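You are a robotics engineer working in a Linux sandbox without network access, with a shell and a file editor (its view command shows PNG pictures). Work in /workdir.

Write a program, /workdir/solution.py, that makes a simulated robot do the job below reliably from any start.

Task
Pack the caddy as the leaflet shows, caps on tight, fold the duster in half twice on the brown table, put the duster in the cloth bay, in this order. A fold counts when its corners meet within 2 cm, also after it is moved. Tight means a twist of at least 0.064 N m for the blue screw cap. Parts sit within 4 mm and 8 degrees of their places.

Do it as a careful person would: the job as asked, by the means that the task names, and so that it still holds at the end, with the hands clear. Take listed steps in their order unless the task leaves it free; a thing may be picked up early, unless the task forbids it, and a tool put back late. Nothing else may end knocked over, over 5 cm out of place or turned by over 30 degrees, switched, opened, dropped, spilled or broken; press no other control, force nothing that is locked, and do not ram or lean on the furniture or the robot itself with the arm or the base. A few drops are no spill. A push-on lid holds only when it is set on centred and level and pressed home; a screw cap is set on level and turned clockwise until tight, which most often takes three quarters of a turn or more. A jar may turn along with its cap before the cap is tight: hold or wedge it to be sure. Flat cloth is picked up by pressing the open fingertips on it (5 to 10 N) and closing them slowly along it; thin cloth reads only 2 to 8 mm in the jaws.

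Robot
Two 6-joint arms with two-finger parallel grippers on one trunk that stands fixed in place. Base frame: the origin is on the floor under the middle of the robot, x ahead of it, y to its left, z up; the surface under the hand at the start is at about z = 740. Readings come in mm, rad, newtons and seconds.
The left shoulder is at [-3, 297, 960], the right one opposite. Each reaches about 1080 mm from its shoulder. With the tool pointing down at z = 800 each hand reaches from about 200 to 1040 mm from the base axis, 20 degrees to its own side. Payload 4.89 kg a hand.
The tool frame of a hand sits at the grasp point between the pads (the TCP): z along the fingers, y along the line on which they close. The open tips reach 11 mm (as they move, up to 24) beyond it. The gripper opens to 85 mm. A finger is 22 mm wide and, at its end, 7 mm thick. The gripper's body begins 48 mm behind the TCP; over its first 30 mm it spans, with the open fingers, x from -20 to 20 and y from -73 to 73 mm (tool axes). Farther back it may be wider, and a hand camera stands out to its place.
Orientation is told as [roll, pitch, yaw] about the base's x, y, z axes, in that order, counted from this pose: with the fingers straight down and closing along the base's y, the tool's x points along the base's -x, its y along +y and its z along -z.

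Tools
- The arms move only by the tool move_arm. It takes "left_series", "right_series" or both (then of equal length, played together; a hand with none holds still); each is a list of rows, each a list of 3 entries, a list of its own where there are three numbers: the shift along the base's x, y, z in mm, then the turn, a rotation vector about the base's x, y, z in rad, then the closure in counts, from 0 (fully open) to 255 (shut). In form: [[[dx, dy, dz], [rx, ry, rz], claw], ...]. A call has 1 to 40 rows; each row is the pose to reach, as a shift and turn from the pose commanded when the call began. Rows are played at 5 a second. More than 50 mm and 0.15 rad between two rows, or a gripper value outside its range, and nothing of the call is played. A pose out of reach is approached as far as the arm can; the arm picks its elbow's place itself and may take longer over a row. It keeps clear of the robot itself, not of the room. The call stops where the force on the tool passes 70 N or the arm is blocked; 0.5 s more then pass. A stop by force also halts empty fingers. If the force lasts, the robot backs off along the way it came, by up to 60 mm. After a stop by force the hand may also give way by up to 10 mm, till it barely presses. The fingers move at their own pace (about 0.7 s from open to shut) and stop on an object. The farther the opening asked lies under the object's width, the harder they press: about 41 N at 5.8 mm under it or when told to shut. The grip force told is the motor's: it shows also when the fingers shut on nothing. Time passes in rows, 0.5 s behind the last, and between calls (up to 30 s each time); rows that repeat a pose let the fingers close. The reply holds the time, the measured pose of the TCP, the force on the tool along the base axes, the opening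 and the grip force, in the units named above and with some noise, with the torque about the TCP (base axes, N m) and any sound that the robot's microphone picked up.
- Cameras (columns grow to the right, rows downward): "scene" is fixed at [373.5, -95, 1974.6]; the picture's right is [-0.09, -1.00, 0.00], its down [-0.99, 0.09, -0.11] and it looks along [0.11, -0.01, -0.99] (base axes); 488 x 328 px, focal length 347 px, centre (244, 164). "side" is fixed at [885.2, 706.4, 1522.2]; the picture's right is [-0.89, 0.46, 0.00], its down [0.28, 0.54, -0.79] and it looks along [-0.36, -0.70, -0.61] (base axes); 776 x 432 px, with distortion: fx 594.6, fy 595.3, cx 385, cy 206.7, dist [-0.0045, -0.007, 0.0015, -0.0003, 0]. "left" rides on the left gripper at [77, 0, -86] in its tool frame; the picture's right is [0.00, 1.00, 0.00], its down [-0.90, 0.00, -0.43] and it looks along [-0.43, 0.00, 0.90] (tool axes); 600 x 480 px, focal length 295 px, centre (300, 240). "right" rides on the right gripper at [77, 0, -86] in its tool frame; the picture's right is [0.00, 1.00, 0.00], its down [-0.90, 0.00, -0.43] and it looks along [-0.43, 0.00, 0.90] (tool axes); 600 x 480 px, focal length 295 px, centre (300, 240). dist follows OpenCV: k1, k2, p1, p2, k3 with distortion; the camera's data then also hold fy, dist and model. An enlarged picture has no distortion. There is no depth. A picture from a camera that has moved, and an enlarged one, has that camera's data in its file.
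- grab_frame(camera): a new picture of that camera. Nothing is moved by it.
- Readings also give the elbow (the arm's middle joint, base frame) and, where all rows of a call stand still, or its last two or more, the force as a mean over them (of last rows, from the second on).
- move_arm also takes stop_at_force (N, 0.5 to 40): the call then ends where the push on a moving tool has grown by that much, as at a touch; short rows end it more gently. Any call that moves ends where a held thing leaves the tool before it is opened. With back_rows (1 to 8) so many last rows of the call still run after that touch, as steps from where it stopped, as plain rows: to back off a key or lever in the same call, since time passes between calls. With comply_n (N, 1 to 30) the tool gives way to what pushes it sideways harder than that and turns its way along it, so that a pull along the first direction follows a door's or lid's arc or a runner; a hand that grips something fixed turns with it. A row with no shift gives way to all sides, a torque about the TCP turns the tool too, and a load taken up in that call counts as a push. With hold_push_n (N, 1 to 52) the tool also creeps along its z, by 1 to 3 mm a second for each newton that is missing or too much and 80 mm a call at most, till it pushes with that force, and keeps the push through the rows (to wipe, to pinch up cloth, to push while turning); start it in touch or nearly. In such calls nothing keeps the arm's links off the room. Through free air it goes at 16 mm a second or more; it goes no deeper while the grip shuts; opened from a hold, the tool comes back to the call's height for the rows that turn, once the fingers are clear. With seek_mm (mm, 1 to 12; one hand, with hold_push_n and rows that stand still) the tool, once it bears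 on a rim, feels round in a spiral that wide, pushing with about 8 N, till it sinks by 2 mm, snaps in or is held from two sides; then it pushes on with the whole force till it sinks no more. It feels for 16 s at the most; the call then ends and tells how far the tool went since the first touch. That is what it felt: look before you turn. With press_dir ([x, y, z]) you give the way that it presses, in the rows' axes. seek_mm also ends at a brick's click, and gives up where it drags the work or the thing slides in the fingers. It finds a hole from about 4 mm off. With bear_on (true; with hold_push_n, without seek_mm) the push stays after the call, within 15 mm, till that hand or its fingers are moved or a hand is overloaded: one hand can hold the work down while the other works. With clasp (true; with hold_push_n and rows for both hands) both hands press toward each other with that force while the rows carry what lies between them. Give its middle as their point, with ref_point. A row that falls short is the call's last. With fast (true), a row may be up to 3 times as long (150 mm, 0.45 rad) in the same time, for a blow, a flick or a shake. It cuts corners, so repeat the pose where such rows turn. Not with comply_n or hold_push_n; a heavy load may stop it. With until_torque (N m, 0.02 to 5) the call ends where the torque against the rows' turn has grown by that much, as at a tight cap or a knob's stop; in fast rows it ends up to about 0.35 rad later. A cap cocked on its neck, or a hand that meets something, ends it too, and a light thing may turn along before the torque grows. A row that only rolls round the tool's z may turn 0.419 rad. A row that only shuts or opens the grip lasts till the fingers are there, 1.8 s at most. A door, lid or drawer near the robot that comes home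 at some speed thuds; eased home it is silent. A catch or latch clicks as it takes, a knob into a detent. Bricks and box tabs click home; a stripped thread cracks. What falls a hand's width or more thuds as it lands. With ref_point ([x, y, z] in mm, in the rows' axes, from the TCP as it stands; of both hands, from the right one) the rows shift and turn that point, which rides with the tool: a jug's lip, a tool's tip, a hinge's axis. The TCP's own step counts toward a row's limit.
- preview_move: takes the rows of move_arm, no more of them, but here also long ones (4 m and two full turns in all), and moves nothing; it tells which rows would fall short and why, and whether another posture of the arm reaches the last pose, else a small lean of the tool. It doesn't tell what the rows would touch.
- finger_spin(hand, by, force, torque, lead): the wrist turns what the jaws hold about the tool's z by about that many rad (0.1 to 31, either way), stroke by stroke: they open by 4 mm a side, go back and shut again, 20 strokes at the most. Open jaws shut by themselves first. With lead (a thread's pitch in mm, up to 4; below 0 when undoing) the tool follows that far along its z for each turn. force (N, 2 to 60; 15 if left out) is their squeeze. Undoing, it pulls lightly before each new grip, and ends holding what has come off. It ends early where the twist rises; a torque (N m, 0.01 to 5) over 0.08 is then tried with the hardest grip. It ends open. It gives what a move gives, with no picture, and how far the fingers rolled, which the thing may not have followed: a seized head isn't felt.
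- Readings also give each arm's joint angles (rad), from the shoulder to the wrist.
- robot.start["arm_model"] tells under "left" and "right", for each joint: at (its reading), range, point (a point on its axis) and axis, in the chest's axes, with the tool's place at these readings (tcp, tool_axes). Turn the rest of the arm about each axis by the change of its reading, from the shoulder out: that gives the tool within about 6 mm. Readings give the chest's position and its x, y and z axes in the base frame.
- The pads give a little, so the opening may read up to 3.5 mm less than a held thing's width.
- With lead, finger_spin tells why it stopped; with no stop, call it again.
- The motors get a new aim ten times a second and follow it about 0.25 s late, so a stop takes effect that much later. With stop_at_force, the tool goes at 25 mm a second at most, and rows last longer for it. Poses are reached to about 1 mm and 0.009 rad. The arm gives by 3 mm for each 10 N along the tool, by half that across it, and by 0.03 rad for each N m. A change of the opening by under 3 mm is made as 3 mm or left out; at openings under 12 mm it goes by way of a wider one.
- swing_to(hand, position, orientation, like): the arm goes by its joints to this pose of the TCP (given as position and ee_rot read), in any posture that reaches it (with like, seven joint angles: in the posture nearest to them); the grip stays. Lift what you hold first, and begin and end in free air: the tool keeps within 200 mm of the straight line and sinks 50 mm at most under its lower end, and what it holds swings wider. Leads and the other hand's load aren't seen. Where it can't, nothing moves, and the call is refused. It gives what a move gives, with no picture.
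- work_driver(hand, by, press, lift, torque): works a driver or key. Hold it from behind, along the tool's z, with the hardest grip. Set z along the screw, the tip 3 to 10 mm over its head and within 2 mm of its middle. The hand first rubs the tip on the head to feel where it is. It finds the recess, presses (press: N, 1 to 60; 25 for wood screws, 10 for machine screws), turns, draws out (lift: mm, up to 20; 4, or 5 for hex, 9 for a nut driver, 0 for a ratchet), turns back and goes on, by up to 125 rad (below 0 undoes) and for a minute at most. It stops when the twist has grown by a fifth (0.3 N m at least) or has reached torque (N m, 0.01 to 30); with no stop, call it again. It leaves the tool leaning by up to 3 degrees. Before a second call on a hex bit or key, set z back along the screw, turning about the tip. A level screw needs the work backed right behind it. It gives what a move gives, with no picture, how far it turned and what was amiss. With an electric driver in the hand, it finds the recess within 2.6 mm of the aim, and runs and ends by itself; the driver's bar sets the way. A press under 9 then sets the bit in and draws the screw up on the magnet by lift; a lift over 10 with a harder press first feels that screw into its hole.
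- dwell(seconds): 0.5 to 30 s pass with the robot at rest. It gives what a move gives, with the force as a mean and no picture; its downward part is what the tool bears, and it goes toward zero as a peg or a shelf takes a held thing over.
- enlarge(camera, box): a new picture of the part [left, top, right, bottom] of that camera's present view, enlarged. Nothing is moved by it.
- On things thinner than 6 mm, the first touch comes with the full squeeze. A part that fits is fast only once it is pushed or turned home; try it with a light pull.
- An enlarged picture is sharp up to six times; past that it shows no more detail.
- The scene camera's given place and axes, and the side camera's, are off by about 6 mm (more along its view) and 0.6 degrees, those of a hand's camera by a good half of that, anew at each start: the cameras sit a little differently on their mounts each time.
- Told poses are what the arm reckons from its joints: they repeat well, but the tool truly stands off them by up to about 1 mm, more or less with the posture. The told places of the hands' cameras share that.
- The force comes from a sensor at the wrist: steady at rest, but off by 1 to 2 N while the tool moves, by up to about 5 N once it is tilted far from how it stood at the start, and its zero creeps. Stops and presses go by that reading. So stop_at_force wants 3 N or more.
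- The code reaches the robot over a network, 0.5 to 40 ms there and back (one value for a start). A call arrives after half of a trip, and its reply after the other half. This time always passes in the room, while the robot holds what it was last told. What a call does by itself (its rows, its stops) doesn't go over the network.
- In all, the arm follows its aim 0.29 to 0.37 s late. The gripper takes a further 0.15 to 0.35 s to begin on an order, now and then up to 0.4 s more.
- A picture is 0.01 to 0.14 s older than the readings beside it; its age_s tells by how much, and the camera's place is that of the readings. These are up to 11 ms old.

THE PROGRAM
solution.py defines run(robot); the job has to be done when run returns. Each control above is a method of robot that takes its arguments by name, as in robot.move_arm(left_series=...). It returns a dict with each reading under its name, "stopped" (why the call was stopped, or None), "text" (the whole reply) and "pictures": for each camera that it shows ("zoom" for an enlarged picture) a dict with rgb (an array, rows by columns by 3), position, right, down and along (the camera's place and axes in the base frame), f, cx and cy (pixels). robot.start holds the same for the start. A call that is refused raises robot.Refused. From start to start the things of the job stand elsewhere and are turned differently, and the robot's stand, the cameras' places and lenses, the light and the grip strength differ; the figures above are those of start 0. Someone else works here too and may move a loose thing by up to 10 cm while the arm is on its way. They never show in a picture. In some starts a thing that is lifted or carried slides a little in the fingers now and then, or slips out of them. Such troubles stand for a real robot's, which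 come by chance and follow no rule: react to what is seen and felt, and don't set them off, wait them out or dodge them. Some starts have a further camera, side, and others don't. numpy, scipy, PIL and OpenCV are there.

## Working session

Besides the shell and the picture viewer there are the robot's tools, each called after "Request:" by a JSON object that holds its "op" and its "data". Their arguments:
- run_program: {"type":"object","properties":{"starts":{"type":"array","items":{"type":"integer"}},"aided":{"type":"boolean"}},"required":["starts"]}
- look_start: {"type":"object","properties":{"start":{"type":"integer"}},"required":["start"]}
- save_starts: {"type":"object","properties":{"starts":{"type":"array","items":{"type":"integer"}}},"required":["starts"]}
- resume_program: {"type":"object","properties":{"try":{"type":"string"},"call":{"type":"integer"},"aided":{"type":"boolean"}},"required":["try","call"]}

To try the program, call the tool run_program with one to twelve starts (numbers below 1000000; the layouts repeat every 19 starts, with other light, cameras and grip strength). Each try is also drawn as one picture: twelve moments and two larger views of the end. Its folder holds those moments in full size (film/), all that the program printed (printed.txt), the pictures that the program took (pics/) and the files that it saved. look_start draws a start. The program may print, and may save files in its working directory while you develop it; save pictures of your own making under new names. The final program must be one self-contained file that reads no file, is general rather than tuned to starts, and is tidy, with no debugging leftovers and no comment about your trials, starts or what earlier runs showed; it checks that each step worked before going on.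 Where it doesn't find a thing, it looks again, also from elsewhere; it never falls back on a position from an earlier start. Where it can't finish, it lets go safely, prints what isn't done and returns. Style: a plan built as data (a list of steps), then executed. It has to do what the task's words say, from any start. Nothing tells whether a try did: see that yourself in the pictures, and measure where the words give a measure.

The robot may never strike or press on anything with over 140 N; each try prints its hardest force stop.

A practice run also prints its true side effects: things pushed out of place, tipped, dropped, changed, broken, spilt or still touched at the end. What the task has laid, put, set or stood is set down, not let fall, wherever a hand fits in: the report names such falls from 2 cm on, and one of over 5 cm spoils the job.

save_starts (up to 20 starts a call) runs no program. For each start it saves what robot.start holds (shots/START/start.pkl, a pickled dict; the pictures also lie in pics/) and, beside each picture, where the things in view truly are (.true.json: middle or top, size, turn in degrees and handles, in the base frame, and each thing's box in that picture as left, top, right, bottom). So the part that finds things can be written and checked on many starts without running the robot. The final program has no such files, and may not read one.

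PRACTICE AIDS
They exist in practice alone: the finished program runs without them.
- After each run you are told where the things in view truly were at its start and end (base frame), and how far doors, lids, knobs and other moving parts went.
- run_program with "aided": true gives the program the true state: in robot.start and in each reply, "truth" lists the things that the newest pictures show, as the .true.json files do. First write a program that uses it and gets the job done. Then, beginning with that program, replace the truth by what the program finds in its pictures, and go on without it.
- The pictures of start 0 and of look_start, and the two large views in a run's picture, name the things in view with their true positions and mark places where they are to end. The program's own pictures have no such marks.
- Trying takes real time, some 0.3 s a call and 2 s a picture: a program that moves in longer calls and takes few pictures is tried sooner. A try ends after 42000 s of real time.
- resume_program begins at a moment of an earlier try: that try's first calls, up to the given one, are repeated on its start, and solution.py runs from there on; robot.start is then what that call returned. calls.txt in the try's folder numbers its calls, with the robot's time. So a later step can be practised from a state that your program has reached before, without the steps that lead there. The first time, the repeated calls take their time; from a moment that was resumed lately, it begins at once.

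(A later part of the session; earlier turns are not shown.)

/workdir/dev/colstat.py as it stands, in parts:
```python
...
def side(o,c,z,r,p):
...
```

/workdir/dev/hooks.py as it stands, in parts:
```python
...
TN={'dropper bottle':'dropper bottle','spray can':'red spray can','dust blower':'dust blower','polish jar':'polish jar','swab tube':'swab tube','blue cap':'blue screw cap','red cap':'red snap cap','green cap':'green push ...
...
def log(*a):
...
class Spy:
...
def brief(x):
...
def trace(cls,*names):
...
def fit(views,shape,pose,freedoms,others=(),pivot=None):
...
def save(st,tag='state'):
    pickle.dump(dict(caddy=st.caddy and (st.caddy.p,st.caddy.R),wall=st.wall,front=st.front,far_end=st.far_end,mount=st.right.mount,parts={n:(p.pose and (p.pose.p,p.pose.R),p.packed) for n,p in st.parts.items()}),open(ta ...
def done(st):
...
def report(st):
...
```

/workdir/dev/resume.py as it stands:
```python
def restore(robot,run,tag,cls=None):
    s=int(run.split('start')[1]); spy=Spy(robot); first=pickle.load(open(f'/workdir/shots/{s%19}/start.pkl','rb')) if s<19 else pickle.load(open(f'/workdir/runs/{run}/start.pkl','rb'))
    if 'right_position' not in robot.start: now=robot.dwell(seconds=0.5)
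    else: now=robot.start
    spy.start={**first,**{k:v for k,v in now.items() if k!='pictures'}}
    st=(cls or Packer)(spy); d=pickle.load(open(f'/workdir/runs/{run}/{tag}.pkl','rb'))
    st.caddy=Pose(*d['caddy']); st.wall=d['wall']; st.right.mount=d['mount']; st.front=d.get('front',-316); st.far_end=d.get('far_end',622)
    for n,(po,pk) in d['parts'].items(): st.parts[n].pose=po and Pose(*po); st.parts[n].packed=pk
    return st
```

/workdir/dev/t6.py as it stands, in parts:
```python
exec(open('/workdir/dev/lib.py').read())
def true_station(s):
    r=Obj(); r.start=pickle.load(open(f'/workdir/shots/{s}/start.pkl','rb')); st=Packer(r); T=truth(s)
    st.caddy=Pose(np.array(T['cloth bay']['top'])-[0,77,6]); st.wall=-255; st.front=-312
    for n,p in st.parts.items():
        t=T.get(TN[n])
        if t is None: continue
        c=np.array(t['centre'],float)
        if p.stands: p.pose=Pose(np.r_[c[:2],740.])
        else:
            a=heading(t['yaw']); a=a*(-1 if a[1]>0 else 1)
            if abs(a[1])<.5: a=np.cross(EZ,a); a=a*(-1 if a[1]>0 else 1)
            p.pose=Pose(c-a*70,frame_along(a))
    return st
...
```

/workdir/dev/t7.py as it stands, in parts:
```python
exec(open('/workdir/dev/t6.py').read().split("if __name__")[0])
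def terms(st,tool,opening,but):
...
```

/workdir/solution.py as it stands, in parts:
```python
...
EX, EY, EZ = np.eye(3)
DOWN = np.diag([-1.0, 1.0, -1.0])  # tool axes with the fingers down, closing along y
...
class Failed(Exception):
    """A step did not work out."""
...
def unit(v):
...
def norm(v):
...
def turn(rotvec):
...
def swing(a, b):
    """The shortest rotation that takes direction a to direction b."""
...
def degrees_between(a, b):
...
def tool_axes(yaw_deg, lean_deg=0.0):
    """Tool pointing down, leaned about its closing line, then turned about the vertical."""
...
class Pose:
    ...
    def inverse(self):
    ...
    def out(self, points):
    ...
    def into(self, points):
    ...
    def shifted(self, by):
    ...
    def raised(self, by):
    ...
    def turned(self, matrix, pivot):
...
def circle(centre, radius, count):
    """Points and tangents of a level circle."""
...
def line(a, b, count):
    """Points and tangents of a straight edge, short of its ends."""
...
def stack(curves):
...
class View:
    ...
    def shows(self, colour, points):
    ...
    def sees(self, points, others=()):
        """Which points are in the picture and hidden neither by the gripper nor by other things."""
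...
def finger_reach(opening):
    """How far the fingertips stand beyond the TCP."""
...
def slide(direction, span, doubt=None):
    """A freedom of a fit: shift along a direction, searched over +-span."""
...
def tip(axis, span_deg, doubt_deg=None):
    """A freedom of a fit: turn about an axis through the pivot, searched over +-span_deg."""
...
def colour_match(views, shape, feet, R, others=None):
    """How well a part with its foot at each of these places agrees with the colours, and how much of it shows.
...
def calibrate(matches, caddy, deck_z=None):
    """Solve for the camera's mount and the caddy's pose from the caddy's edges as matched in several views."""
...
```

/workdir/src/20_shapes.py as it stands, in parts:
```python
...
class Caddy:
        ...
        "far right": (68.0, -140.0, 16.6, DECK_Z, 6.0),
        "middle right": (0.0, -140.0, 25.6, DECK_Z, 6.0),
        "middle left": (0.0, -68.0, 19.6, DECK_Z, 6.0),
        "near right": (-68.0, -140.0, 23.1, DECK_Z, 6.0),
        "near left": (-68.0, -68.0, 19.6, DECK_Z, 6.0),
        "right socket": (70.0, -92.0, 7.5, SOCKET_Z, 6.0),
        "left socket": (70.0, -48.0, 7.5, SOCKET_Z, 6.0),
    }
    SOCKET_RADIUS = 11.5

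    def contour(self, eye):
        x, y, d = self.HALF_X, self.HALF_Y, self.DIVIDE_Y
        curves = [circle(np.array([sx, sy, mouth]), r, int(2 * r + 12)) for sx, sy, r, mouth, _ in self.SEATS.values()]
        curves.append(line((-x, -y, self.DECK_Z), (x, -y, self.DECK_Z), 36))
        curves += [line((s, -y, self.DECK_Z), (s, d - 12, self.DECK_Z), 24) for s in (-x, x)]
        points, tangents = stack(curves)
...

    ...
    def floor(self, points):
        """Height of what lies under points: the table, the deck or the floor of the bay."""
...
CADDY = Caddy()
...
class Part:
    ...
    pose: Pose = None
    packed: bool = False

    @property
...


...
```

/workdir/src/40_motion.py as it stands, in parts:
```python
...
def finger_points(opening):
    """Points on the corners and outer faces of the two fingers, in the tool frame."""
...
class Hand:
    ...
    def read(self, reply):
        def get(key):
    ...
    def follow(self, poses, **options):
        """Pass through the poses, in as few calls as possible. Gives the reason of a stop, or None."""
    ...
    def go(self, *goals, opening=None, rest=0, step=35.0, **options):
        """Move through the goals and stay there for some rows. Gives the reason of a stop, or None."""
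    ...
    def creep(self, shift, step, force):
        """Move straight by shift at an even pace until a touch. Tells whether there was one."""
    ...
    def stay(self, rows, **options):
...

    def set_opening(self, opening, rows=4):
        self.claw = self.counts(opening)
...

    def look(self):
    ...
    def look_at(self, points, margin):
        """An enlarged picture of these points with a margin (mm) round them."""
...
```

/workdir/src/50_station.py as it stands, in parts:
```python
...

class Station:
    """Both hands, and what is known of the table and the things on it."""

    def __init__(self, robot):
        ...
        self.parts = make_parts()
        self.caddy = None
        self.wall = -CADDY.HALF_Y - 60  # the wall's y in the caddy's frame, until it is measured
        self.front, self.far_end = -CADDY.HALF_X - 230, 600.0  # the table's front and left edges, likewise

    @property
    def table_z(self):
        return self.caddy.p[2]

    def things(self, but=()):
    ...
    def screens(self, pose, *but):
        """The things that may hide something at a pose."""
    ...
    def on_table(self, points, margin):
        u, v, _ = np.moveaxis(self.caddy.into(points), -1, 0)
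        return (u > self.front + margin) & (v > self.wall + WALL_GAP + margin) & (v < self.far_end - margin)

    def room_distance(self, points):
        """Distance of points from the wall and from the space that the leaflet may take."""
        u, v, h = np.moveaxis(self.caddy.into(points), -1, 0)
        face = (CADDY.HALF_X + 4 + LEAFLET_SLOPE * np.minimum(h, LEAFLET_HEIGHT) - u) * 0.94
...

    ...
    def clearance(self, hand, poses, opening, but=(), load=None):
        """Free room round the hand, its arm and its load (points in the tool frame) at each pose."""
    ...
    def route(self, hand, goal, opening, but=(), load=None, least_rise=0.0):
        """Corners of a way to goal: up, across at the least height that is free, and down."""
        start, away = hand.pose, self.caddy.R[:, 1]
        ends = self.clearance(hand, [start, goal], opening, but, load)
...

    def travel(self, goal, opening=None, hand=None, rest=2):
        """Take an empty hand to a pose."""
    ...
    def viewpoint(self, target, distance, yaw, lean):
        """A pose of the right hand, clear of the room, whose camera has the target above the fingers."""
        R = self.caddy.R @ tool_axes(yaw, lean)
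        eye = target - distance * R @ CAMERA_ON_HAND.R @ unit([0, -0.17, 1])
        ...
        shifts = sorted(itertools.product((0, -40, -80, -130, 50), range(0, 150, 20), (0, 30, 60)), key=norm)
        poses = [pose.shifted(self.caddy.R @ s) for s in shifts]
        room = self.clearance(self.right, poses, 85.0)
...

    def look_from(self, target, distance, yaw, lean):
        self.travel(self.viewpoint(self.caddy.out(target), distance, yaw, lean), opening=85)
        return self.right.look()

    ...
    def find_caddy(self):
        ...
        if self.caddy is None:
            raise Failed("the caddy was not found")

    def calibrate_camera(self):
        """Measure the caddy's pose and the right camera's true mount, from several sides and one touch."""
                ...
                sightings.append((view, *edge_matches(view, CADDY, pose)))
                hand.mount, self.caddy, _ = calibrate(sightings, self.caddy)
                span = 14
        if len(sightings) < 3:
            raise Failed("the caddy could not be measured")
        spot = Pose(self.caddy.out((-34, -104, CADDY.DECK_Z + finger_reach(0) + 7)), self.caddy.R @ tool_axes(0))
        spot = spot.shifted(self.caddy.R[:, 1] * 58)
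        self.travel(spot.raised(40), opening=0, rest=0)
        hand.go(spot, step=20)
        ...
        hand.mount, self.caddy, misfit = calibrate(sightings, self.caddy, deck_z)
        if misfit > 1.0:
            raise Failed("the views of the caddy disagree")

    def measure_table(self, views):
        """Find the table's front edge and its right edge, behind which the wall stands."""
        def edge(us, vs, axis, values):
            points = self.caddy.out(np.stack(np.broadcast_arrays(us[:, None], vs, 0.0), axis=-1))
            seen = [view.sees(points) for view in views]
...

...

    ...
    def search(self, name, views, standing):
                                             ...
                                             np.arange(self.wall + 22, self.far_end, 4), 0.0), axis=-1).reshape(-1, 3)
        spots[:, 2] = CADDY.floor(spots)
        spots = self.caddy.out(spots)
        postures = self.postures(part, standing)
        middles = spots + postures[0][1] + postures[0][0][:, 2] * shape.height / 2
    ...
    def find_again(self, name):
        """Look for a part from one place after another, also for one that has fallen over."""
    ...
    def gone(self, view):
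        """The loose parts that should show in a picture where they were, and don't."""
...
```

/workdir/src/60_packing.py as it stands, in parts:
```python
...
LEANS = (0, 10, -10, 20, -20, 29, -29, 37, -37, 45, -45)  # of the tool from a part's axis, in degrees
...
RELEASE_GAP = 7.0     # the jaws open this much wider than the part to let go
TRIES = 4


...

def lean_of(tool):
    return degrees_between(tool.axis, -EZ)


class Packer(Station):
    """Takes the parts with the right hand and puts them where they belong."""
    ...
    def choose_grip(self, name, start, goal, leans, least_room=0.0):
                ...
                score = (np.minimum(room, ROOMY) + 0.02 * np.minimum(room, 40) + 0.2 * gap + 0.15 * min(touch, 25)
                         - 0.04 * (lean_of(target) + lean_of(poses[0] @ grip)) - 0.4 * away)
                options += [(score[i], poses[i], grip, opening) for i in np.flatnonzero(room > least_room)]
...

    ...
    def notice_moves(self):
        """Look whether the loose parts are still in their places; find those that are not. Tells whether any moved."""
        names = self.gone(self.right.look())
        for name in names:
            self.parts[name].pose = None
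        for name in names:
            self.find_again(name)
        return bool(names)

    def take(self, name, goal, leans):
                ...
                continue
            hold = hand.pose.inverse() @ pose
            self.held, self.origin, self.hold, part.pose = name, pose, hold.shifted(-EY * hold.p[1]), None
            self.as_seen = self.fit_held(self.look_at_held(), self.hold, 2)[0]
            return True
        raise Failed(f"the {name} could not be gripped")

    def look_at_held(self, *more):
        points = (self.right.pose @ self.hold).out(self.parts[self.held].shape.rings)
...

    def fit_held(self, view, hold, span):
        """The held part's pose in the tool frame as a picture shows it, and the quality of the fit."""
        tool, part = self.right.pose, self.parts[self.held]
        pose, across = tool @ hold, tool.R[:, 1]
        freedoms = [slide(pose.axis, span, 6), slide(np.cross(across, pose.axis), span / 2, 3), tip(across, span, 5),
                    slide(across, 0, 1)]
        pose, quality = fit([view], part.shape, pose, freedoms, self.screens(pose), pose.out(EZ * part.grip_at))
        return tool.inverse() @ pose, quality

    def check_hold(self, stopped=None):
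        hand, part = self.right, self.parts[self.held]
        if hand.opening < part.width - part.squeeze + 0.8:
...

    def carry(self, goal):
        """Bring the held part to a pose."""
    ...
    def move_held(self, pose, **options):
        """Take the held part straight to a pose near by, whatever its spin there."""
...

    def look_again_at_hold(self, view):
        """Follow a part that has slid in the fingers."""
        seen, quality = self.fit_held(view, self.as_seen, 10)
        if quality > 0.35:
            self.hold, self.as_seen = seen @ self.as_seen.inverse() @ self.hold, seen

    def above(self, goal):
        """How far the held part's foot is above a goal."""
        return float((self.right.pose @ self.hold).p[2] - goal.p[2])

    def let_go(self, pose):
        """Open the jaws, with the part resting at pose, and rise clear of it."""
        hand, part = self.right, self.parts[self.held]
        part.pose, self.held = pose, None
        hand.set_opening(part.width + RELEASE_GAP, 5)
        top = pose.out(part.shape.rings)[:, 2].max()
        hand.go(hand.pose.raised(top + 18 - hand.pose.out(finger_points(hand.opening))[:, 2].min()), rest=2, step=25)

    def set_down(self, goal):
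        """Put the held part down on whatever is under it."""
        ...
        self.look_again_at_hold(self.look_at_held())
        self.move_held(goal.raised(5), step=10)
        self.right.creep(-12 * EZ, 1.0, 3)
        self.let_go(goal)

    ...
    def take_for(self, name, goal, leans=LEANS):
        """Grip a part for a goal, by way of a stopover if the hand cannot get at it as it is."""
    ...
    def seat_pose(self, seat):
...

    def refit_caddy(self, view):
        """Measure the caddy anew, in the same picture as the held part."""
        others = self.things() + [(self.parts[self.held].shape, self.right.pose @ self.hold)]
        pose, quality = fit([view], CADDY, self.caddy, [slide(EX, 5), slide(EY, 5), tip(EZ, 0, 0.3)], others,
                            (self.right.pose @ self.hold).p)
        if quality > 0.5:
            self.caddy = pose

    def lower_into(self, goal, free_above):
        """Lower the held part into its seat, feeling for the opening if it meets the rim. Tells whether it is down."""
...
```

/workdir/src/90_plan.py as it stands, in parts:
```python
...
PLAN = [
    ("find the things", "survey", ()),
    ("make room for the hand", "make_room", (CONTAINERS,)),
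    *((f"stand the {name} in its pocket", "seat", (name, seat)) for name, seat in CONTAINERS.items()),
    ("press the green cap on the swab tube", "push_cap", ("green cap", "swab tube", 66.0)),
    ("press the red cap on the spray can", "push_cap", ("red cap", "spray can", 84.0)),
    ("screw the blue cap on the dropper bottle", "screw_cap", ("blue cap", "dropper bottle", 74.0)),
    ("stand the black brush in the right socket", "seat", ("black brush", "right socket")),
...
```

View /workdir/view/a.png

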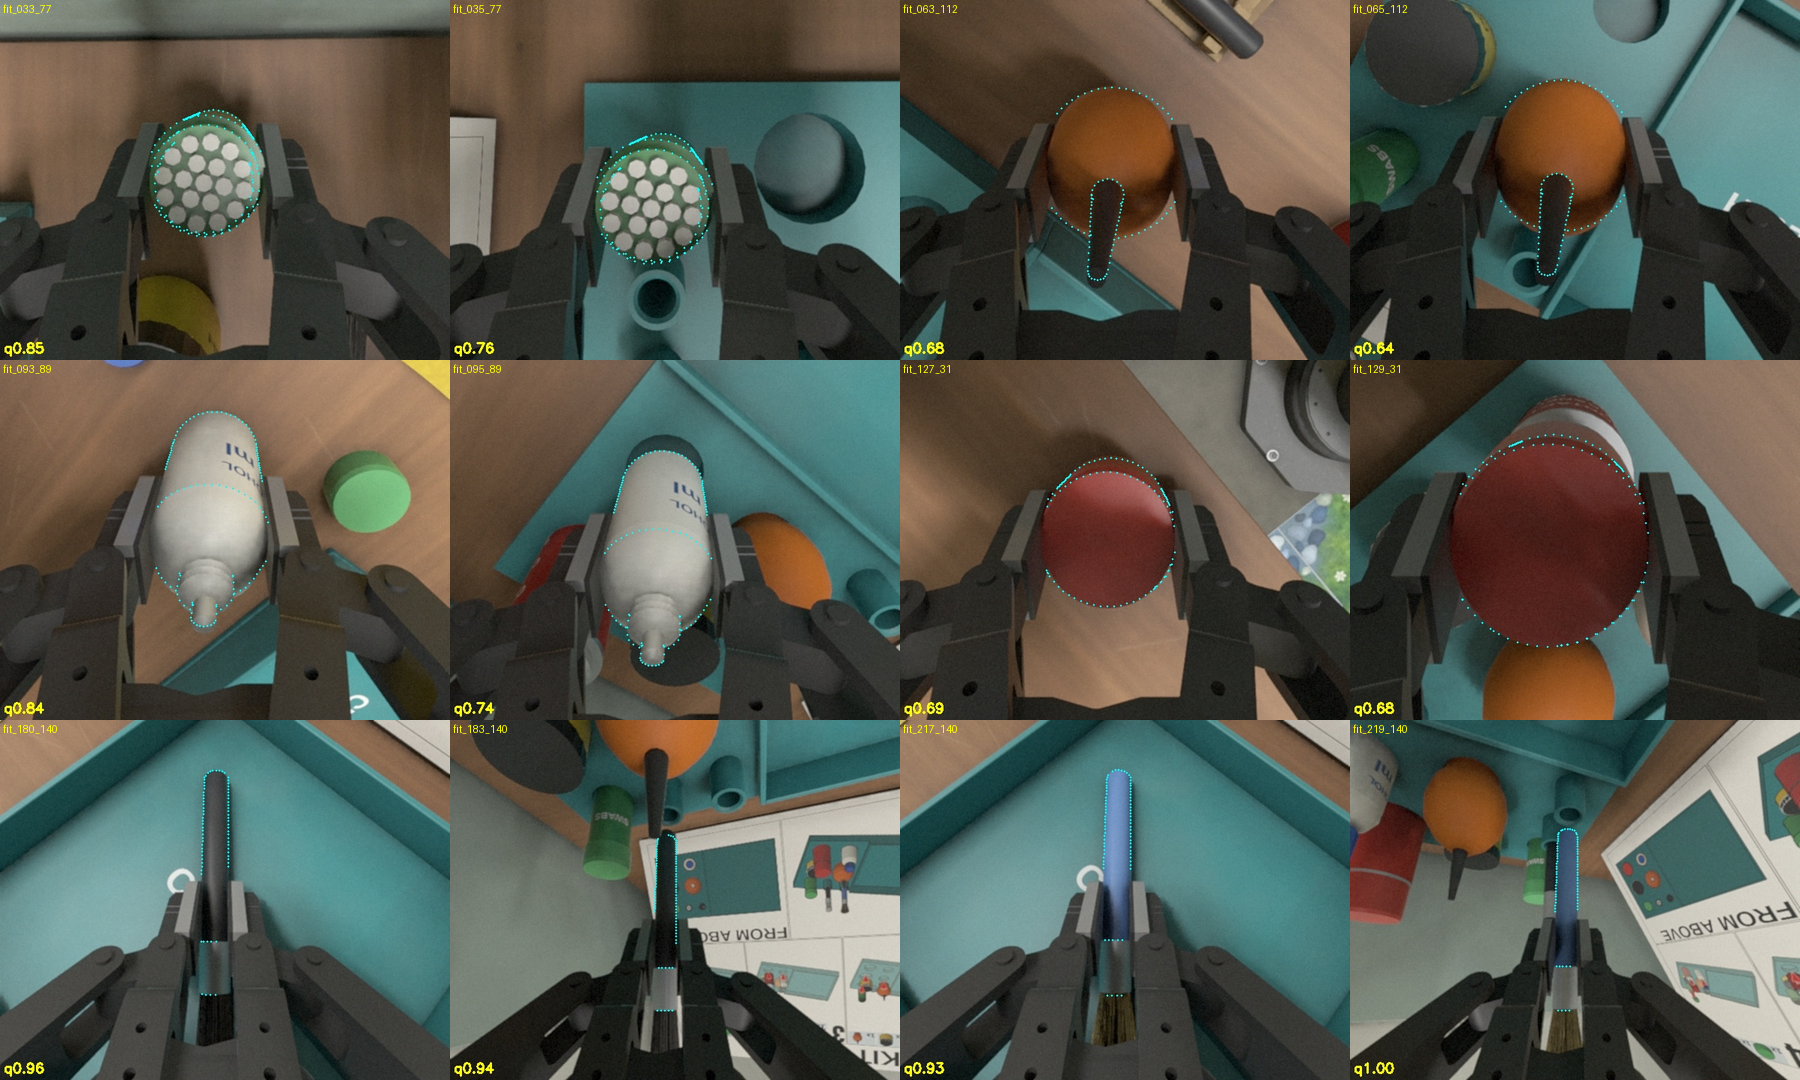

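```bash
cd /workdir; python - <<'E'
s=open('src/50_station.py').read()
# a frame for the table that stays when the caddy is moved
s=s.replace('''        self.caddy = None
        self.wall = -CADDY.HALF_Y - 60  # the wall's y in the caddy's frame, until it is measured
''','''        self.caddy = None
        self.table = None               # a frame on the table, where the caddy first stood
        self.wall = -CADDY.HALF_Y - 60  # the wall's y in that frame, until it is measured
''')
s=s.replace("return self.caddy.p[2]","return self.table.p[2]")
s=s.replace("u, v, _ = np.moveaxis(self.caddy.into(points), -1, 0)","u, v, _ = np.moveaxis(self.table.into(points), -1, 0)")
s=s.replace("u, v, h = np.moveaxis(self.caddy.into(points), -1, 0)","u, v, h = np.moveaxis(self.table.into(points), -1, 0)")
s=s.replace("hand.pose, self.caddy.R[:, 1]","hand.pose, self.table.R[:, 1]")
s=s.replace("R = self.caddy.R @ tool_axes(yaw, lean)","R = self.table.R @ tool_axes(yaw, lean)")
s=s.replace("poses = [pose.shifted(self.caddy.R @ s) for s in shifts]","poses = [pose.shifted(self.table.R @ s) for s in shifts]")
s=s.replace('''        self.travel(self.viewpoint(self.caddy.out(target), distance, yaw, lean), opening=85)''','''        self.travel(self.viewpoint(self.table.out(target), distance, yaw, lean), opening=85)''')
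s=s.replace('''            raise Failed("the caddy was not found")
''','''            raise Failed("the caddy was not found")
        self.table = self.caddy
''')
s=s.replace('''                hand.mount, self.caddy, _ = calibrate(sightings, self.caddy)
                span = 14''','''                hand.mount, self.caddy, _ = calibrate(sightings, self.caddy)
                self.table, span = self.caddy, 14''')
s=s.replace('''        spot = Pose(self.caddy.out((-34, -104, CADDY.DECK_Z + finger_reach(0) + 7)), self.caddy.R @ tool_axes(0))
        spot = spot.shifted(self.caddy.R[:, 1] * 58)
''','''        spot = self.caddy @ Pose(CADDY.BARE_DECK + EZ * (finger_reach(0) + 7), DOWN)
''')
s=s.replace('''        if misfit > 1.0:''','''        self.table = self.caddy
        if misfit > 1.0:''')
s=s.replace("points = self.caddy.out(np.stack(np.broadcast_arrays(us[:, None], vs, 0.0), axis=-1))","points = self.table.out(np.stack(np.broadcast_arrays(us[:, None], vs, 0.0), axis=-1))")
s=s.replace('''        spots[:, 2] = CADDY.floor(spots)
        spots = self.caddy.out(spots)
''','''        spots = self.table.out(spots)
        spots[:, 2] += CADDY.floor(self.caddy.into(spots))
''')
s=s.replace('''    def measure_table(self''','''    def follow_caddy(self, pose):
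        """Take a new pose of the caddy, and of what stands in it."""
        for part in self.parts.values():
            if part.packed:
                part.pose = pose @ self.caddy.inverse() @ part.pose
        self.caddy = pose

    def caddy_in_place(self, view, others):
        """Whether the caddy's floor shows in a picture where it should."""
        points = self.caddy.out(CADDY.TOP)
        seen = view.sees(points, others)
        return seen.sum() < 10 or view.shows("teal", points[seen]).mean() > 0.8

    def find_caddy_again(self):
        """Measure the caddy anew from above, after it has been moved."""
        for where in CADDY_VIEWS:
            self.travel(self.viewpoint(self.table.out(where[0]), *where[1:]))
            view, best = self.right.look(), (self.caddy, 0.0)
            shifts = np.array([(x, y, 0.0) for x in range(-130, 131, 6) for y in range(-130, 131, 6)])
            for angle in (0, -8, 8, -16, 16):
                start = Pose(self.caddy.p, turn(EZ * math.radians(angle)) @ self.caddy.R)
                cover = view.shows("teal", start.out(CADDY.TOP) + shifts[:, None]).mean(axis=1)
                freedoms = [slide(EX, 14), slide(EY, 14), tip(EZ, 5)]
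                best = max(best, fit([view], CADDY, start.shifted(shifts[np.argmax(cover)]), freedoms), key=lambda f: f[1])
            if best[1] > 0.45:
                return self.follow_caddy(best[0])
        raise Failed("the caddy was not found")

    def measure_table(self''')
s=s.replace('''

class Station:''','''CADDY_VIEWS = [((0, -20, 24), 400, 0, 10), ((0, 40, 24), 400, 60, 15)]


class Station:''').replace('''15)]
CADDY_VIEWS''','''15)]
CADDY_VIEWS''')
open('src/50_station.py','w').write(s)

s=open('src/20_shapes.py').read()
s=s.replace('''    SOCKET_RADIUS = 11.5
''','''    SOCKET_RADIUS = 11.5
    BARE_DECK = np.array([-34.0, -46.0, DECK_Z])  # a spot between the pockets
    TOP = np.array([(x, y, 24.0) for x in np.linspace(-97, 97, 11) for y in np.linspace(-172, 172, 17)])
''')
s=s.replace('''    packed: bool = False
''','''    packed: bool = False  # it stands in the caddy, or sits on something that does
''')
open('src/20_shapes.py','w').write(s)

s=open('src/40_motion.py').read()
s=s.replace('''    def set_opening(self''','''    def push(self, force, rows=5, **options):
        """Press straight down with a force. Gives the reply."""
        return self.stay(rows, hold_push_n=force, press_dir=[0, 0, -1], **options)

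    def ease(self):
        """Take off a push, so that the tool stays where it is when the jaws open."""
        if self.force[2] > 3:
            self.push(1, 4)

    def set_opening(self''')
open('src/40_motion.py','w').write(s)

s=open('src/60_packing.py').read()
s=s.replace("- 0.04 * (lean_of(target) + lean_of(poses[0] @ grip)) - 0.4 * away)","- 0.04 * (lean_of(target) + lean_of(poses[0] @ grip)) - 0.4 * away + (lean <= 0))")
s=s.replace('''        names = self.gone(self.right.look())
        for name in names:
            self.parts[name].pose = None
        for name in names:
            self.find_again(name)
        return bool(names)
''','''        view = self.right.look()
        caddy_moved = not self.caddy_in_place(view, self.things())
        names = self.gone(view)
        if caddy_moved:
            self.find_caddy_again()
        for name in names:
            self.parts[name].pose = None
        for name in names:
            self.find_again(name)
        return caddy_moved or bool(names)
''')
s=s.replace('''            hold = hand.pose.inverse() @ pose
            self.held, self.origin, self.hold, part.pose = name, pose, hold.shifted(-EY * hold.p[1]), None
            self.as_seen = self.fit_held(self.look_at_held(), self.hold, 2)[0]
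            return True
''','''            self.held, self.origin, part.pose = name, pose, None
            self.note_hold(hand.pose.inverse() @ pose)
            return True
''')
s=s.replace('''    def look_at_held(self''','''    def note_hold(self, hold):
        """Keep how the part sits in the jaws, which have drawn it to their middle, and how it looks there."""
        axis = unit(hold.axis * (1, 0, 1))
        self.hold = Pose(hold.p * (1, 0, 1), swing(hold.axis, axis) @ hold.R)
        self.as_seen = self.fit_held(self.look_at_held(), self.hold, 2)[0]
        self.hold = self.hold.shifted(EY * np.clip(self.as_seen.p[1], -1, 1))

    def look_at_held(self''')
i=s.index('    def fit_held('); j=s.index('    def check_hold(')
s=s[:i]+'''    def fit_held(self, view, hold, span):
        """The held part's pose in the tool frame as a picture shows it, and the quality of the fit."""
        tool, part = self.right.pose, self.parts[self.held]
        pose, across = tool @ hold, tool.R[:, 1]
        doubt = max(span / 3, 0.1)
        freedoms = [slide(pose.axis, span, 2 * doubt), slide(np.cross(across, pose.axis), span / 2, doubt),
                    tip(across, span, doubt), slide(across, 0, 0.5)]
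        pose, quality = fit([view], part.shape, pose, freedoms, self.screens(pose), pose.out(EZ * part.grip_at))
        return tool.inverse() @ pose, quality

'''+s[j:]
i=s.index('    def look_again_at_hold('); j=s.index('    def above(')
s=s[:i]+'''    def look_again_at_hold(self, view):
        """Follow the part if it has slid in the fingers, that is, if another pose fits clearly better."""
        unmoved = self.fit_held(view, self.as_seen, 0)[1]
        seen, quality = max((self.fit_held(view, self.as_seen, span) for span in (4, 12)), key=lambda f: f[1])
        if quality > max(0.4, unmoved + 0.18):
            self.hold, self.as_seen = seen @ self.as_seen.inverse() @ self.hold, seen

'''+s[j:]
s=s.replace('''        part.pose, self.held = pose, None
''','''        part.pose, self.held = pose, None
        hand.ease()
''')
s=s.replace('''        self.move_held(goal.raised(5), step=10)
        self.right.creep(-12 * EZ, 1.0, 3)
''','''        self.move_held(goal.raised(12), step=10)
        self.right.creep(-18 * EZ, 1.5, 3)
''')
s=s.replace('''    def refit_caddy(self, view):
        """Measure the caddy anew, in the same picture as the held part."""
        others = self.things() + [(self.parts[self.held].shape, self.right.pose @ self.hold)]
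        pose, quality = fit([view], CADDY, self.caddy, [slide(EX, 5), slide(EY, 5), tip(EZ, 0, 0.3)], others,
                            (self.right.pose @ self.hold).p)
        if quality > 0.5:
            self.caddy = pose
''','''    def take_aim(self, target):
        """Measure the held part and the caddy in one picture. Tells whether the caddy was still in its place."""
        view = self.look_at_held(circle(target, 45, 8)[0])
        self.look_again_at_hold(view)
        others = self.things() + [(self.parts[self.held].shape, self.right.pose @ self.hold)]
        pose, quality = fit([view], CADDY, self.caddy, [slide(EX, 5), slide(EY, 5), tip(EZ, 0, 0.1)], others, target)
        if quality > 0.5:
            self.follow_caddy(pose)
        elif not self.caddy_in_place(self.right.look(), others):
            raise Failed("the caddy has been moved")
        return view
''')
i=s.index('    def lower_into(')
s=s[:i]+'''    def lower_onto(self, goal):
        """Bring the held part over a goal and lower it until it touches."""
        self.move_held(goal.raised(self.above(goal)), step=6, rest=1)
        self.right.creep(-EZ * (self.above(goal) + 6), 2.0, 4)
        self.check_hold()

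    def seat(self, name, seat):
        """Stand a part in its pocket or socket."""
        hand, part = self.right, self.parts[name]
        depth = CADDY.SEATS[seat][3] - CADDY.SEATS[seat][4]
        if part.pose is not None and norm(part.pose.p - self.seat_pose(seat).p) < 3 and self.confirm(name):
            return
        self.take_for(name, self.seat_pose(seat))
        for attempt in range(TRIES):
            self.carry(self.seat_pose(seat).raised(depth + 16))
            self.take_aim(self.seat_pose(seat).p + EZ * depth)
            goal = self.seat_pose(seat)
            self.lower_onto(goal)
            if self.above(goal) > depth - 6:
                hand.push(10, seek_mm=4 + attempt)
            elif self.above(goal) > 2:
                hand.push(12)
            self.check_hold()
            if self.above(goal) < 11:  # short of the floor by a little only if it has slid in the fingers
                self.let_go(goal)
                if not self.confirm(name):
                    raise Failed(f"the {name} does not sit right")
                return
            hand.ease()
            hand.go(hand.pose.raised(max(5.0, depth + 16 - self.above(goal))), step=12)
        raise Failed(f"the {name} does not go into its place")

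    def confirm(self, name):
        """Check that a part sits where it was put: from where the hand is, and if need be from the side."""
        part = self.parts[name]
        freedoms = [slide(EX, 2, 1), slide(EY, 2, 1), slide(EZ, 8, 2)]
        for where in (None, (260, 0, -20), (260, 70, 25)):
            if where:
                self.travel(self.viewpoint(part.pose.out(EZ * part.shape.height / 2), *where))
            view = self.right.look_at(part.pose.out(part.shape.rings), 14)
            others = self.screens(part.pose, name)
            pose, quality = fit([view], part.shape, part.pose, freedoms, others)
            colour = colour_match([view], part.shape, pose.p[None], pose.R, others)[0][0]
            if quality > 0.35 and colour > 0.25 and norm(pose.p - part.pose.p) < 3.5:
                part.packed = True
                return True
        part.pose = None
        return False

    def bring_cap(self, name, onto, height, leans):
        """Set a cap on its container, centred and level. Gives the pose that it has when it is home."""
        hand, body = self.right, self.parts[onto]
        self.take_for(name, body.pose.raised(height), leans)
        self.carry(body.pose.raised(body.shape.height + 14))
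        view = self.take_aim(body.pose.out(EZ * height))
        others = self.screens(body.pose, onto) + [(self.parts[name].shape, hand.pose @ self.hold)]
        pose, quality = fit([view], body.shape, body.pose, [slide(EX, 2, 0.3), slide(EY, 2, 0.3)], others)
        goal = (pose if quality > 0.5 else body.pose).raised(height)
        self.lower_onto(goal)
        return goal

    def press_on(self, goal, top):
        """Press on a cap with the shut fingertips. Tells whether it is home then."""
        hand = self.right
        tips = hand.pose.out(finger_points(0))
        lowest = tips[tips[:, 2] < tips[:, 2].min() + 1.5].mean(axis=0)
        over = hand.pose.shifted(goal.out(EZ * top) - lowest)
        hand.go(over.raised(25), opening=0, rest=3, step=15)
        hand.creep(-30 * EZ, 2.0, 4)
        snapped = any(snap_heard(hand.push(force)) for force in (25, 38, 50))
        hand.ease()
        home = hand.pose.p[2] < over.p[2] + 1.8
        hand.go(over.raised(30), opening=60, rest=3)
        return snapped or home

    def push_cap(self, name, onto, height):
        """Set a cap on and press it home."""
        hand = self.right
        goal = self.bring_cap(name, onto, height, LEANS)
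        snapped = snap_heard(hand.reply) or any(snap_heard(hand.push(force)) for force in (10, 21))
        self.let_go(goal)
        if not (snapped or self.press_on(goal, self.parts[name].shape.height)) or not self.confirm(name):
            self.parts[name].pose = None
            raise Failed(f"the {name} is not home")

    def stroke(self, axis, way):
        """Poses that turn the hand about an upright axis (way -1: clockwise) as far as the wrist and the room allow."""
        hand = self.right
        poses = [hand.pose.turned(turn(EZ * way * 0.12 * i), axis) for i in range(1, 45)]
        free = self.clearance(hand, poses, self.parts[self.held].width + 9, [self.held, "dropper bottle"]) > 1
        return poses[:max(int(np.argmin(np.r_[free, False])) - 3, 0)]

    def regrip_cap(self, axis):
        """Let go of the screw cap, turn back, and grip it again."""
        hand, cap = self.right, self.parts[self.held]
        hand.ease()
        hand.set_opening(cap.width + 9)
        centred = hand.pose.shifted((axis - (hand.pose @ self.hold).p) * (1, 1, 0))
        hand.go(centred)
        hand.follow(self.stroke(axis, 1))
        hand.set_opening(cap.width - cap.squeeze, 5)
        self.check_hold()

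    def screw_cap(self, name, onto, height):
        """Screw a cap on, pressing down so that the bottle stays put, until the twist is well over TIGHT."""
        hand = self.right
        goal = self.bring_cap(name, onto, height, (0,))
        for _ in range(7):
            if hand.follow(self.stroke(goal.p, -1), hold_push_n=18, until_torque=1.5 * TIGHT) or self.above(goal) < -1.5:
                if len(self.stroke(goal.p, -1)) < 2:
                    self.regrip_cap(goal.p)
                if self.above(goal) < 2.5 and self.tighten(goal.p):
                    self.let_go(goal)
                    if self.confirm(name):
                        return
                    break
            self.regrip_cap(goal.p)
        raise Failed(f"the {name} did not get tight")

    def tighten(self, axis):
        """Turn on in small steps, pressing harder each time. Tells whether the twist has got high enough."""
        hand = self.right
        for force in (15, 19, 22, 22):
            hand.push(force, 4)
            hand.follow([hand.pose.turned(turn(-EZ * 0.02 * i), axis) for i in range(1, 6)], hold_push_n=force)
            if hand.torque[2] > 1.5 * TIGHT:
                return True
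        return False

    def recover(self):
        """After a step has gone wrong: put down what is still held, and get the hand out of the way."""
        hand = self.right
        hand.ease()
        if self.held:
            part, name = self.parts[self.held], self.held
            try:
                self.check_hold()
                hand.go(hand.pose.raised(25), step=12)
                self.set_down(self.origin)
            except Failed:
                self.held, self.parts[name].pose = None, None
                hand.set_opening(part.width + RELEASE_GAP)
        hand.go(hand.pose.raised(max(0.0, self.table_z + 190 - hand.pose.p[2])), step=20)
        if not self.caddy_in_place(self.look_from(*CADDY_VIEWS[0]), self.things()):
            self.find_caddy_again()
'''
s=s.replace('''def lean_of(tool):''','''def snap_heard(reply):
    return any(line.startswith("heard") and "snap" in line for line in reply["text"].splitlines())


def lean_of(tool):''')
s=s.replace("TRIES = 4\n","TIGHT = 0.064         # N m at which the screw cap counts as tight\nTRIES = 4\n")
s=s.replace('''        """Measure the held part and the caddy in one picture. Tells whether the caddy was still in its place."""''','''        """Measure the held part and the caddy near a target in one picture. Gives the picture."""''')
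open('src/60_packing.py','w').write(s)
s=open('src/90_plan.py').read()
s=s.replace('"spray can", 84.0','"spray can", 83.0').replace('"dropper bottle", 74.0','"dropper bottle", 75.0')
open('src/90_plan.py','w').write(s)
s=open('dev/hooks.py').read()
s=s.replace("wall=st.wall,front","table=st.table and (st.table.p,st.table.R),wall=st.wall,front")
open('dev/hooks.py','w').write(s)
for f in ('dev/resume.py','dev/lib.py'):
    s=open(f).read()
    s=s.replace("st.caddy=Pose(*d['caddy']);","st.caddy=Pose(*d['caddy']); st.table=Pose(*d.get('table',d['caddy']));")
    open(f,'w').write(s)
s=open('dev/t6.py').read()
s=s.replace("st.wall=-255;","st.table=st.caddy; st.wall=-255;"); open('dev/t6.py','w').write(s)
E
cat > dev/tr.py <<'E'
trace(Station,'find_again','find_caddy_again'); trace(Packer,'confirm','press_on','tighten','recover','move_to_stopover')
def wrap_after(cls,n,f):
    o=getattr(cls,n)
    def g(s,*a,**k):
        r=o(s,*a,**k); f(s,r,*a); return r
    setattr(cls,n,g)
def tru(s,n,po):
    t=TRUE.get(TN[n]); return '%s t%s'%(po.out(EZ*s.parts[n].shape.height/2)-t['centre'],t['tilt']) if t else None
wrap_after(Packer,'look_again_at_hold',lambda s,r,*a: log('   hold',s.held,brief(s.right.pose@s.hold),'err',tru(s,s.held,s.right.pose@s.hold)))
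wrap_after(Packer,'fit_held',lambda s,r,*a: log('      fit_held',a[2],r[0].p-a[1].p,'%.1fdeg'%degrees_between(r[0].axis,a[1].axis),r[1]))
wrap_after(Station,'follow_caddy',lambda s,r,*a: log('   caddy',s.caddy.p))
wrap_after(Packer,'note_hold',lambda s,r,*a: log('   held',s.held,'w',s.right.opening,'tool',brief(s.right.pose),'hold',brief(s.hold),'err',tru(s,s.held,s.right.pose@s.hold)))
wrap_after(Packer,'lower_onto',lambda s,r,*a: log('   lowered: above',s.above(a[0])))
wrap_after(Station,'gone',lambda s,r,*a: r and log('   GONE',r))
wrap_after(Station,'caddy_in_place',lambda s,r,*a: r or log('   CADDY NOT IN PLACE'))
wrap_after(Station,'refine',lambda s,r,*a: len(a[1])==1 and log('   refine',a[0],'score',r[1],'err',tru(s,a[0],r[0])))
E
cat > dev/e5.py <<'E'
import traceback
def run(robot):
    st=Packer(Spy(robot))
    try:
        for what,m,a in PLAN:
            for k in range(3):
                try:
                    log('=====',what); getattr(st,m)(*a); save(st,'state_%03d'%NCALL[0]); break
                except Failed as e:
                    log('FAILED',e); print('FAILED',what,e); st.recover()
            else: break
            if m=='survey': report(st)
    finally: done(st)
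E
cat > mk.sh <<'E'
#!/bin/bash
# dev build: mk.sh <entry>
cd /workdir; cat src/[1-9]*.py dev/hooks.py dev/tr.py dev/resume.py dev/$1.py > solution.py; python -c "import ast;ast.parse(open('solution.py').read())" && python -m pyflakes solution.py 2>/dev/null | grep undefined
E
chmod +x mk.sh; ./mk.sh e5; python dev/t6.py
```

```text
2 -29/12,19 -20/30,10 -20/27,13 -20/27,18 0/36,12 -20/13,8 -20/44,9 0/42,8 R-90/5,3h-135>-45/4,18 R-90/51,3h-135>-45/4,18 10s
9 [green cap True] -20/10,20 -20/11,10 -20/20,13 -20/37,15 0/48,12 -37/2,8 -20/44,9 0/28,8 R-90/5,3h-135>-45/4,18 R-90/46,3h-135>-45/4,18 10s
11 [green cap True] -29/15,13 -20/24,10 -20/17,18 -20/33,16 0/55,12 NONE -20/44,9 0/42,8 R-90/4,3h-135>-45/4,18 R-90/38,3h-135>-45/4,18 10s
12 -29/15,19 -10/19,11 -20/27,13 -10/45,16 0/27,12 -10/41,8 -20/15,9 0/42,8 R-90/5,3h-135>-45/4,18 R-90/51,3h-135>-45/4,18 11s
7 -29/11,19 -20/18,10 -20/43,13 -20/90,18 0/35,12 -20/9,8 -20/44,9 0/13,8 R-90/5,3h-135>-45/4,18 R-90/44,3h-135>-45/4,18 10s
```

Request:
{"op": "run_program", "data": {"starts": [2,11,12,5], "aided": true}}

```text
start 2: the program ran to its end; ended at 622 s after 329 calls; force stops 1, the hardest at 70 N; side effects: none; picture: runs/012_start2/film.png
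truly, at the start (base frame, mm): dropper bottle middle [447.0, -169.0, 785.0], turned -148.0 degrees; red spray can middle [425.0, -260.0, 793.0], turned -79.0 degrees; dust blower middle [445.0, -377.0, 796.0], turned -66.0 degrees; polish jar middle [442.0, -506.0, 764.0], turned -73.0 degrees; swab tube middle [500.0, -574.0, 778.0], turned 102.0 degrees; soft dusting brush middle [337.0, -445.0, 759.0], turned 5.0 degrees; stiff flux brush middle [373.0, -442.0, 759.0], turned 5.0 degrees; blue screw cap middle [382.0, -158.0, 750.0], turned 176.0 degrees; red snap cap middle [341.0, -270.0, 755.0], turned -101.0 degrees; green push cap middle [371.0, -337.0, 748.0], turned -84.0 degrees; duster middle [538.0, 67.0, 741.0], its own corners [[350.0, 212.0, 742.0], [394.0, -109.0, 741.0], [715.0, -72.0, 741.0], [671.0, 249.0, 741.0]], 100% lying open; brown table top [644.0, -170.0, 740.0], turned -90.0 degrees; cloth bay top [609.0, -283.0, 746.0], turned -90.0 degrees; brush rest middle [355.0, -428.0, 749.0], turned -85.0 degrees; teal caddy middle [609.0, -360.0, 766.0], turned -90.0 degrees; cleaning kit leaflet middle [859.0, -245.0, 873.0], turned -87.0 degrees
truly, at the end (base frame, mm): dropper bottle middle [543.0, -428.0, 791.0], turned -81.0 degrees; red spray can middle [541.0, -500.0, 799.0], turned -78.0 degrees; dust blower middle [610.0, -428.0, 802.0], turned -66.0 degrees; polish jar middle [610.0, -501.0, 770.0], turned -74.0 degrees; swab tube middle [677.0, -500.0, 784.0], turned 103.0 degrees; soft dusting brush middle [338.0, -445.0, 759.0], turned 5.0 degrees; stiff flux brush middle [374.0, -442.0, 759.0], turned 5.0 degrees; blue screw cap middle [543.0, -428.0, 831.0], turned 163.0 degrees; red snap cap middle [541.0, -500.0, 844.0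], turned -102.0 degrees; green push cap middle [677.0, -500.0, 820.0], turned -67.0 degrees; duster middle [538.0, 67.0, 741.0], its own corners [[350.0, 212.0, 742.0], [394.0, -109.0, 741.0], [715.0, -72.0, 741.0], [671.0, 249.0, 741.0]], 100% lying open; brown table top [644.0, -170.0, 740.0], turned -90.0 degrees; cloth bay top [609.0, -283.0, 746.0], turned -90.0 degrees; label middle [552.0, 375.0, 815.0], turned -90.0 degrees; teal caddy middle [609.0, -360.0, 766.0], turned -90.0 degrees; wire reel middle [404.0, 395.0, 750.0], turned -90.0 degrees
FAILED stand the dropper bottle in its pocket the dropper bottle slipped out of the jaws
FAILED stand the black brush in the right socket the black brush could not be gripped
FAILED stand the black brush in the right socket the black brush could not be gripped
FAILED stand the black brush in the right socket the black brush could not be gripped

start 11: the program ran to its end; ended at 599 s after 291 calls; force stops 0; side effects: none; picture: runs/012_start11/film.png
truly, at the start (base frame, mm): dropper bottle middle [607.0, -140.0, 786.0], turned -97.0 degrees; red spray can middle [601.0, -273.0, 793.0], turned -72.0 degrees; dust blower middle [600.0, -360.0, 796.0], turned -121.0 degrees; polish jar middle [591.0, -500.0, 764.0], turned -82.0 degrees; swab tube middle [503.0, -554.0, 778.0], turned 36.0 degrees; soft dusting brush middle [483.0, -430.0, 759.0], turned 7.0 degrees; stiff flux brush middle [518.0, -426.0, 759.0], turned 7.0 degrees; blue screw cap middle [482.0, -205.0, 750.0], turned -178.0 degrees; red snap cap middle [519.0, -278.0, 755.0], turned -76.0 degrees; green push cap middle [706.0, -575.0, 748.0], turned 83.0 degrees; duster middle [686.0, 29.0, 741.0], its own corners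 [[517.0, 193.0, 741.0], [527.0, -129.0, 741.0], [847.0, -128.0, 741.0], [838.0, 195.0, 741.0]], 100% lying open; brown table top [794.0, -170.0, 740.0], turned -90.0 degrees; cloth bay top [759.0, -283.0, 746.0], turned -90.0 degrees; brush rest middle [499.0, -413.0, 749.0], turned -83.0 degrees; label middle [702.0, 375.0, 815.0], turned -90.0 degrees; wire reel middle [554.0, 395.0, 750.0], turned -90.0 degrees
truly, at the end (base frame, mm): dropper bottle middle [691.0, -429.0, 791.0], turned -126.0 degrees; red spray can middle [692.0, -499.0, 799.0], turned -72.0 degrees; dust blower middle [759.0, -428.0, 802.0], turned -112.0 degrees; polish jar middle [759.0, -500.0, 770.0], turned -82.0 degrees; swab tube middle [828.0, -500.0, 784.0], turned 29.0 degrees; soft dusting brush middle [829.0, -408.0, 816.0], turned -57.0 degrees; stiff flux brush middle [830.0, -452.0, 816.0], turned -38.0 degrees; blue screw cap middle [691.0, -429.0, 831.0], turned 152.0 degrees; red snap cap middle [692.0, -499.0, 844.0], turned -76.0 degrees; green push cap middle [828.0, -500.0, 820.0], turned 84.0 degrees; duster middle [686.0, 29.0, 741.0], its own corners [[517.0, 193.0, 741.0], [527.0, -129.0, 741.0], [847.0, -128.0, 741.0], [838.0, 195.0, 741.0]], 100% lying open; brown table top [794.0, -170.0, 740.0], turned -90.0 degrees; cloth bay top [759.0, -283.0, 746.0], turned -90.0 degrees; teal caddy middle [759.0, -360.0, 766.0], turned -90.0 degrees; cleaning kit leaflet middle [984.0, -318.0, 873.0], turned -92.0 degrees; wire reel middle [554.0, 395.0, 750.0], turned -90.0 degrees
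FAILED stand the blue brush in the left socket the blue brush slipped out of the jaws

start 12: the program ran to its end; ended at 484 s after 227 calls; force stops 0; side effects: none; picture: runs/012_start12/film.png
truly, at the start (base frame, mm): dropper bottle middle [580.0, -298.0, 785.0], turned -116.0 degrees; red spray can middle [547.0, -405.0, 793.0], turned -128.0 degrees; dust blower middle [590.0, -515.0, 796.0], turned -100.0 degrees; polish jar middle [600.0, -629.0, 764.0], turned 131.0 degrees; swab tube middle [560.0, -739.0, 778.0], turned 141.0 degrees; soft dusting brush middle [481.0, -615.0, 759.0], turned 6.0 degrees; stiff flux brush middle [517.0, -611.0, 759.0], turned 6.0 degrees; blue screw cap middle [519.0, -305.0, 750.0], turned -83.0 degrees; red snap cap middle [492.0, -727.0, 755.0], turned -5.0 degrees; green push cap middle [498.0, -472.0, 748.0], turned -100.0 degrees; duster middle [683.0, -79.0, 741.0], its own corners [[513.0, 85.0, 742.0], [521.0, -238.0, 741.0], [844.0, -237.0, 741.0], [837.0, 86.0, 741.0]], 100% lying open; brown table top [794.0, -320.0, 740.0], turned -90.0 degrees; cloth bay top [759.0, -433.0, 746.0], turned -90.0 degrees; label middle [702.0, 225.0, 815.0], turned -90.0 degrees; wire reel middle [554.0, 245.0, 750.0], turned -90.0 degrees; label feeder middle [745.0, 225.0, 777.0], turned -90.0 degrees
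truly, at the end (base frame, mm): dropper bottle middle [692.0, -577.0, 791.0], turned -133.0 degrees; red spray can middle [691.0, -649.0, 799.0], turned -128.0 degrees; dust blower middle [759.0, -578.0, 802.0], turned -100.0 degrees; polish jar middle [759.0, -650.0, 770.0], turned 131.0 degrees; swab tube middle [827.0, -650.0, 784.0], turned 150.0 degrees; soft dusting brush middle [481.0, -615.0, 759.0], turned 6.0 degrees; stiff flux brush middle [517.0, -611.0, 759.0], turned 6.0 degrees; blue screw cap middle [692.0, -577.0, 831.0], turned -97.0 degrees; red snap cap middle [691.0, -649.0, 844.0], turned -5.0 degrees; green push cap middle [827.0, -650.0, 820.0], turned -102.0 degrees; duster middle [683.0, -79.0, 741.0], its own corners [[513.0, 85.0, 742.0], [521.0, -238.0, 741.0], [844.0, -237.0, 741.0], [837.0, 86.0, 741.0]], 100% lying open; brown table top [794.0, -320.0, 740.0], turned -90.0 degrees; cloth bay top [759.0, -433.0, 746.0], turned -90.0 degrees; teal caddy middle [759.0, -510.0, 766.0], turned -90.0 degrees; cleaning kit leaflet middle [982.0, -462.0, 873.0], turned -88.0 degrees; mailer right front ear middle [517.0, 439.0, 741.0], turned to -0.0 degrees (shut 90.0, open 0.0)
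truly, parts that move: mailer right front ear turns from 90 (shut) to 0 (open) degrees: -0 at the start, -0 to -0 on the way, -0 at the end; mailer right inner wall turns from 90 (shut) to 0 (open) degrees: 0 at the start, 0 to 0 on the way, 0 at the end
solution.py:517: RuntimeWarning: invalid value encountered in divide
  return score * (1 - 0.7 * (spill.sum(axis=1) / (rim.sum(axis=1) + 1)) ** 2), seen.sum(axis=1) / whole
FAILED stand the black brush in the right socket the hand cannot get at the black brush
FAILED stand the black brush in the right socket the hand cannot get at the black brush
FAILED stand the black brush in the right socket the hand cannot get at the black brush

start 5: the program ran to its end; ended at 243 s after 111 calls; force stops 0; side effects: none; picture: runs/012_start5/film.png
truly, at the start (base frame, mm): dropper bottle middle [490.0, -253.0, 785.0], turned -91.0 degrees; red spray can middle [410.0, -316.0, 793.0], turned -112.0 degrees; dust blower middle [463.0, -393.0, 796.0], turned -94.0 degrees; polish jar middle [505.0, -501.0, 764.0], turned -76.0 degrees; swab tube middle [474.0, -586.0, 778.0], turned 179.0 degrees; soft dusting brush middle [390.0, -510.0, 759.0], turned -2.0 degrees; stiff flux brush middle [426.0, -512.0, 759.0], turned -2.0 degrees; blue screw cap middle [426.0, -248.0, 750.0], turned 37.0 degrees; red snap cap middle [378.0, -186.0, 755.0], turned -165.0 degrees; green push cap middle [385.0, -390.0, 748.0], turned -117.0 degrees; duster middle [568.0, 45.0, 741.0], its own corners [[392.0, 204.0, 742.0], [411.0, -119.0, 741.0], [733.0, -107.0, 741.0], [715.0, 215.0, 741.0]], 100% lying open; brown table top [694.0, -220.0, 740.0], turned -90.0 degrees; cloth bay top [659.0, -333.0, 746.0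], turned -90.0 degrees; brush rest middle [410.0, -496.0, 749.0], turned -92.0 degrees; teal caddy middle [659.0, -410.0, 766.0], turned -90.0 degrees
truly, at the end (base frame, mm): dropper bottle middle [591.0, -478.0, 791.0], turned -92.0 degrees; red spray can middle [591.0, -550.0, 799.0], turned -121.0 degrees; dust blower middle [659.0, -478.0, 802.0], turned -93.0 degrees; polish jar middle [659.0, -551.0, 770.0], turned -75.0 degrees; swab tube middle [727.0, -551.0, 784.0], turned 176.0 degrees; soft dusting brush middle [390.0, -510.0, 759.0], turned -2.0 degrees; stiff flux brush middle [426.0, -512.0, 759.0], turned -2.0 degrees; blue screw cap middle [426.0, -248.0, 750.0], turned 37.0 degrees; red snap cap middle [378.0, -186.0, 755.0], turned -165.0 degrees; green push cap middle [385.0, -390.0, 748.0], turned -117.0 degrees; duster middle [568.0, 45.0, 741.0], its own corners [[392.0, 204.0, 742.0], [411.0, -119.0, 741.0], [733.0, -107.0, 741.0], [715.0, 215.0, 741.0]], 100% lying open; brown table top [694.0, -220.0, 740.0], turned -90.0 degrees; cloth bay top [659.0, -333.0, 746.0], turned -90.0 degrees; teal caddy middle [659.0, -410.0, 766.0], turned -90.0 degrees; label middle [602.0, 325.0, 815.0], turned -90.0 degrees; wire reel middle [454.0, 345.0, 750.0], turned -90.0 degrees
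truly, parts that move: mailer right inner wall turns from 90 (shut) to 0 (open) degrees: 0 at the start, 0 to 0 on the way, 0 at the end
FAILED press the green cap on the swab tube the right hand did not get there: the pose was out of reach
FAILED press the green cap on the swab tube the right hand did not get there: the pose was out of reach
FAILED press the green cap on the swab tube the right hand did not get there: the pose was out of reach
```

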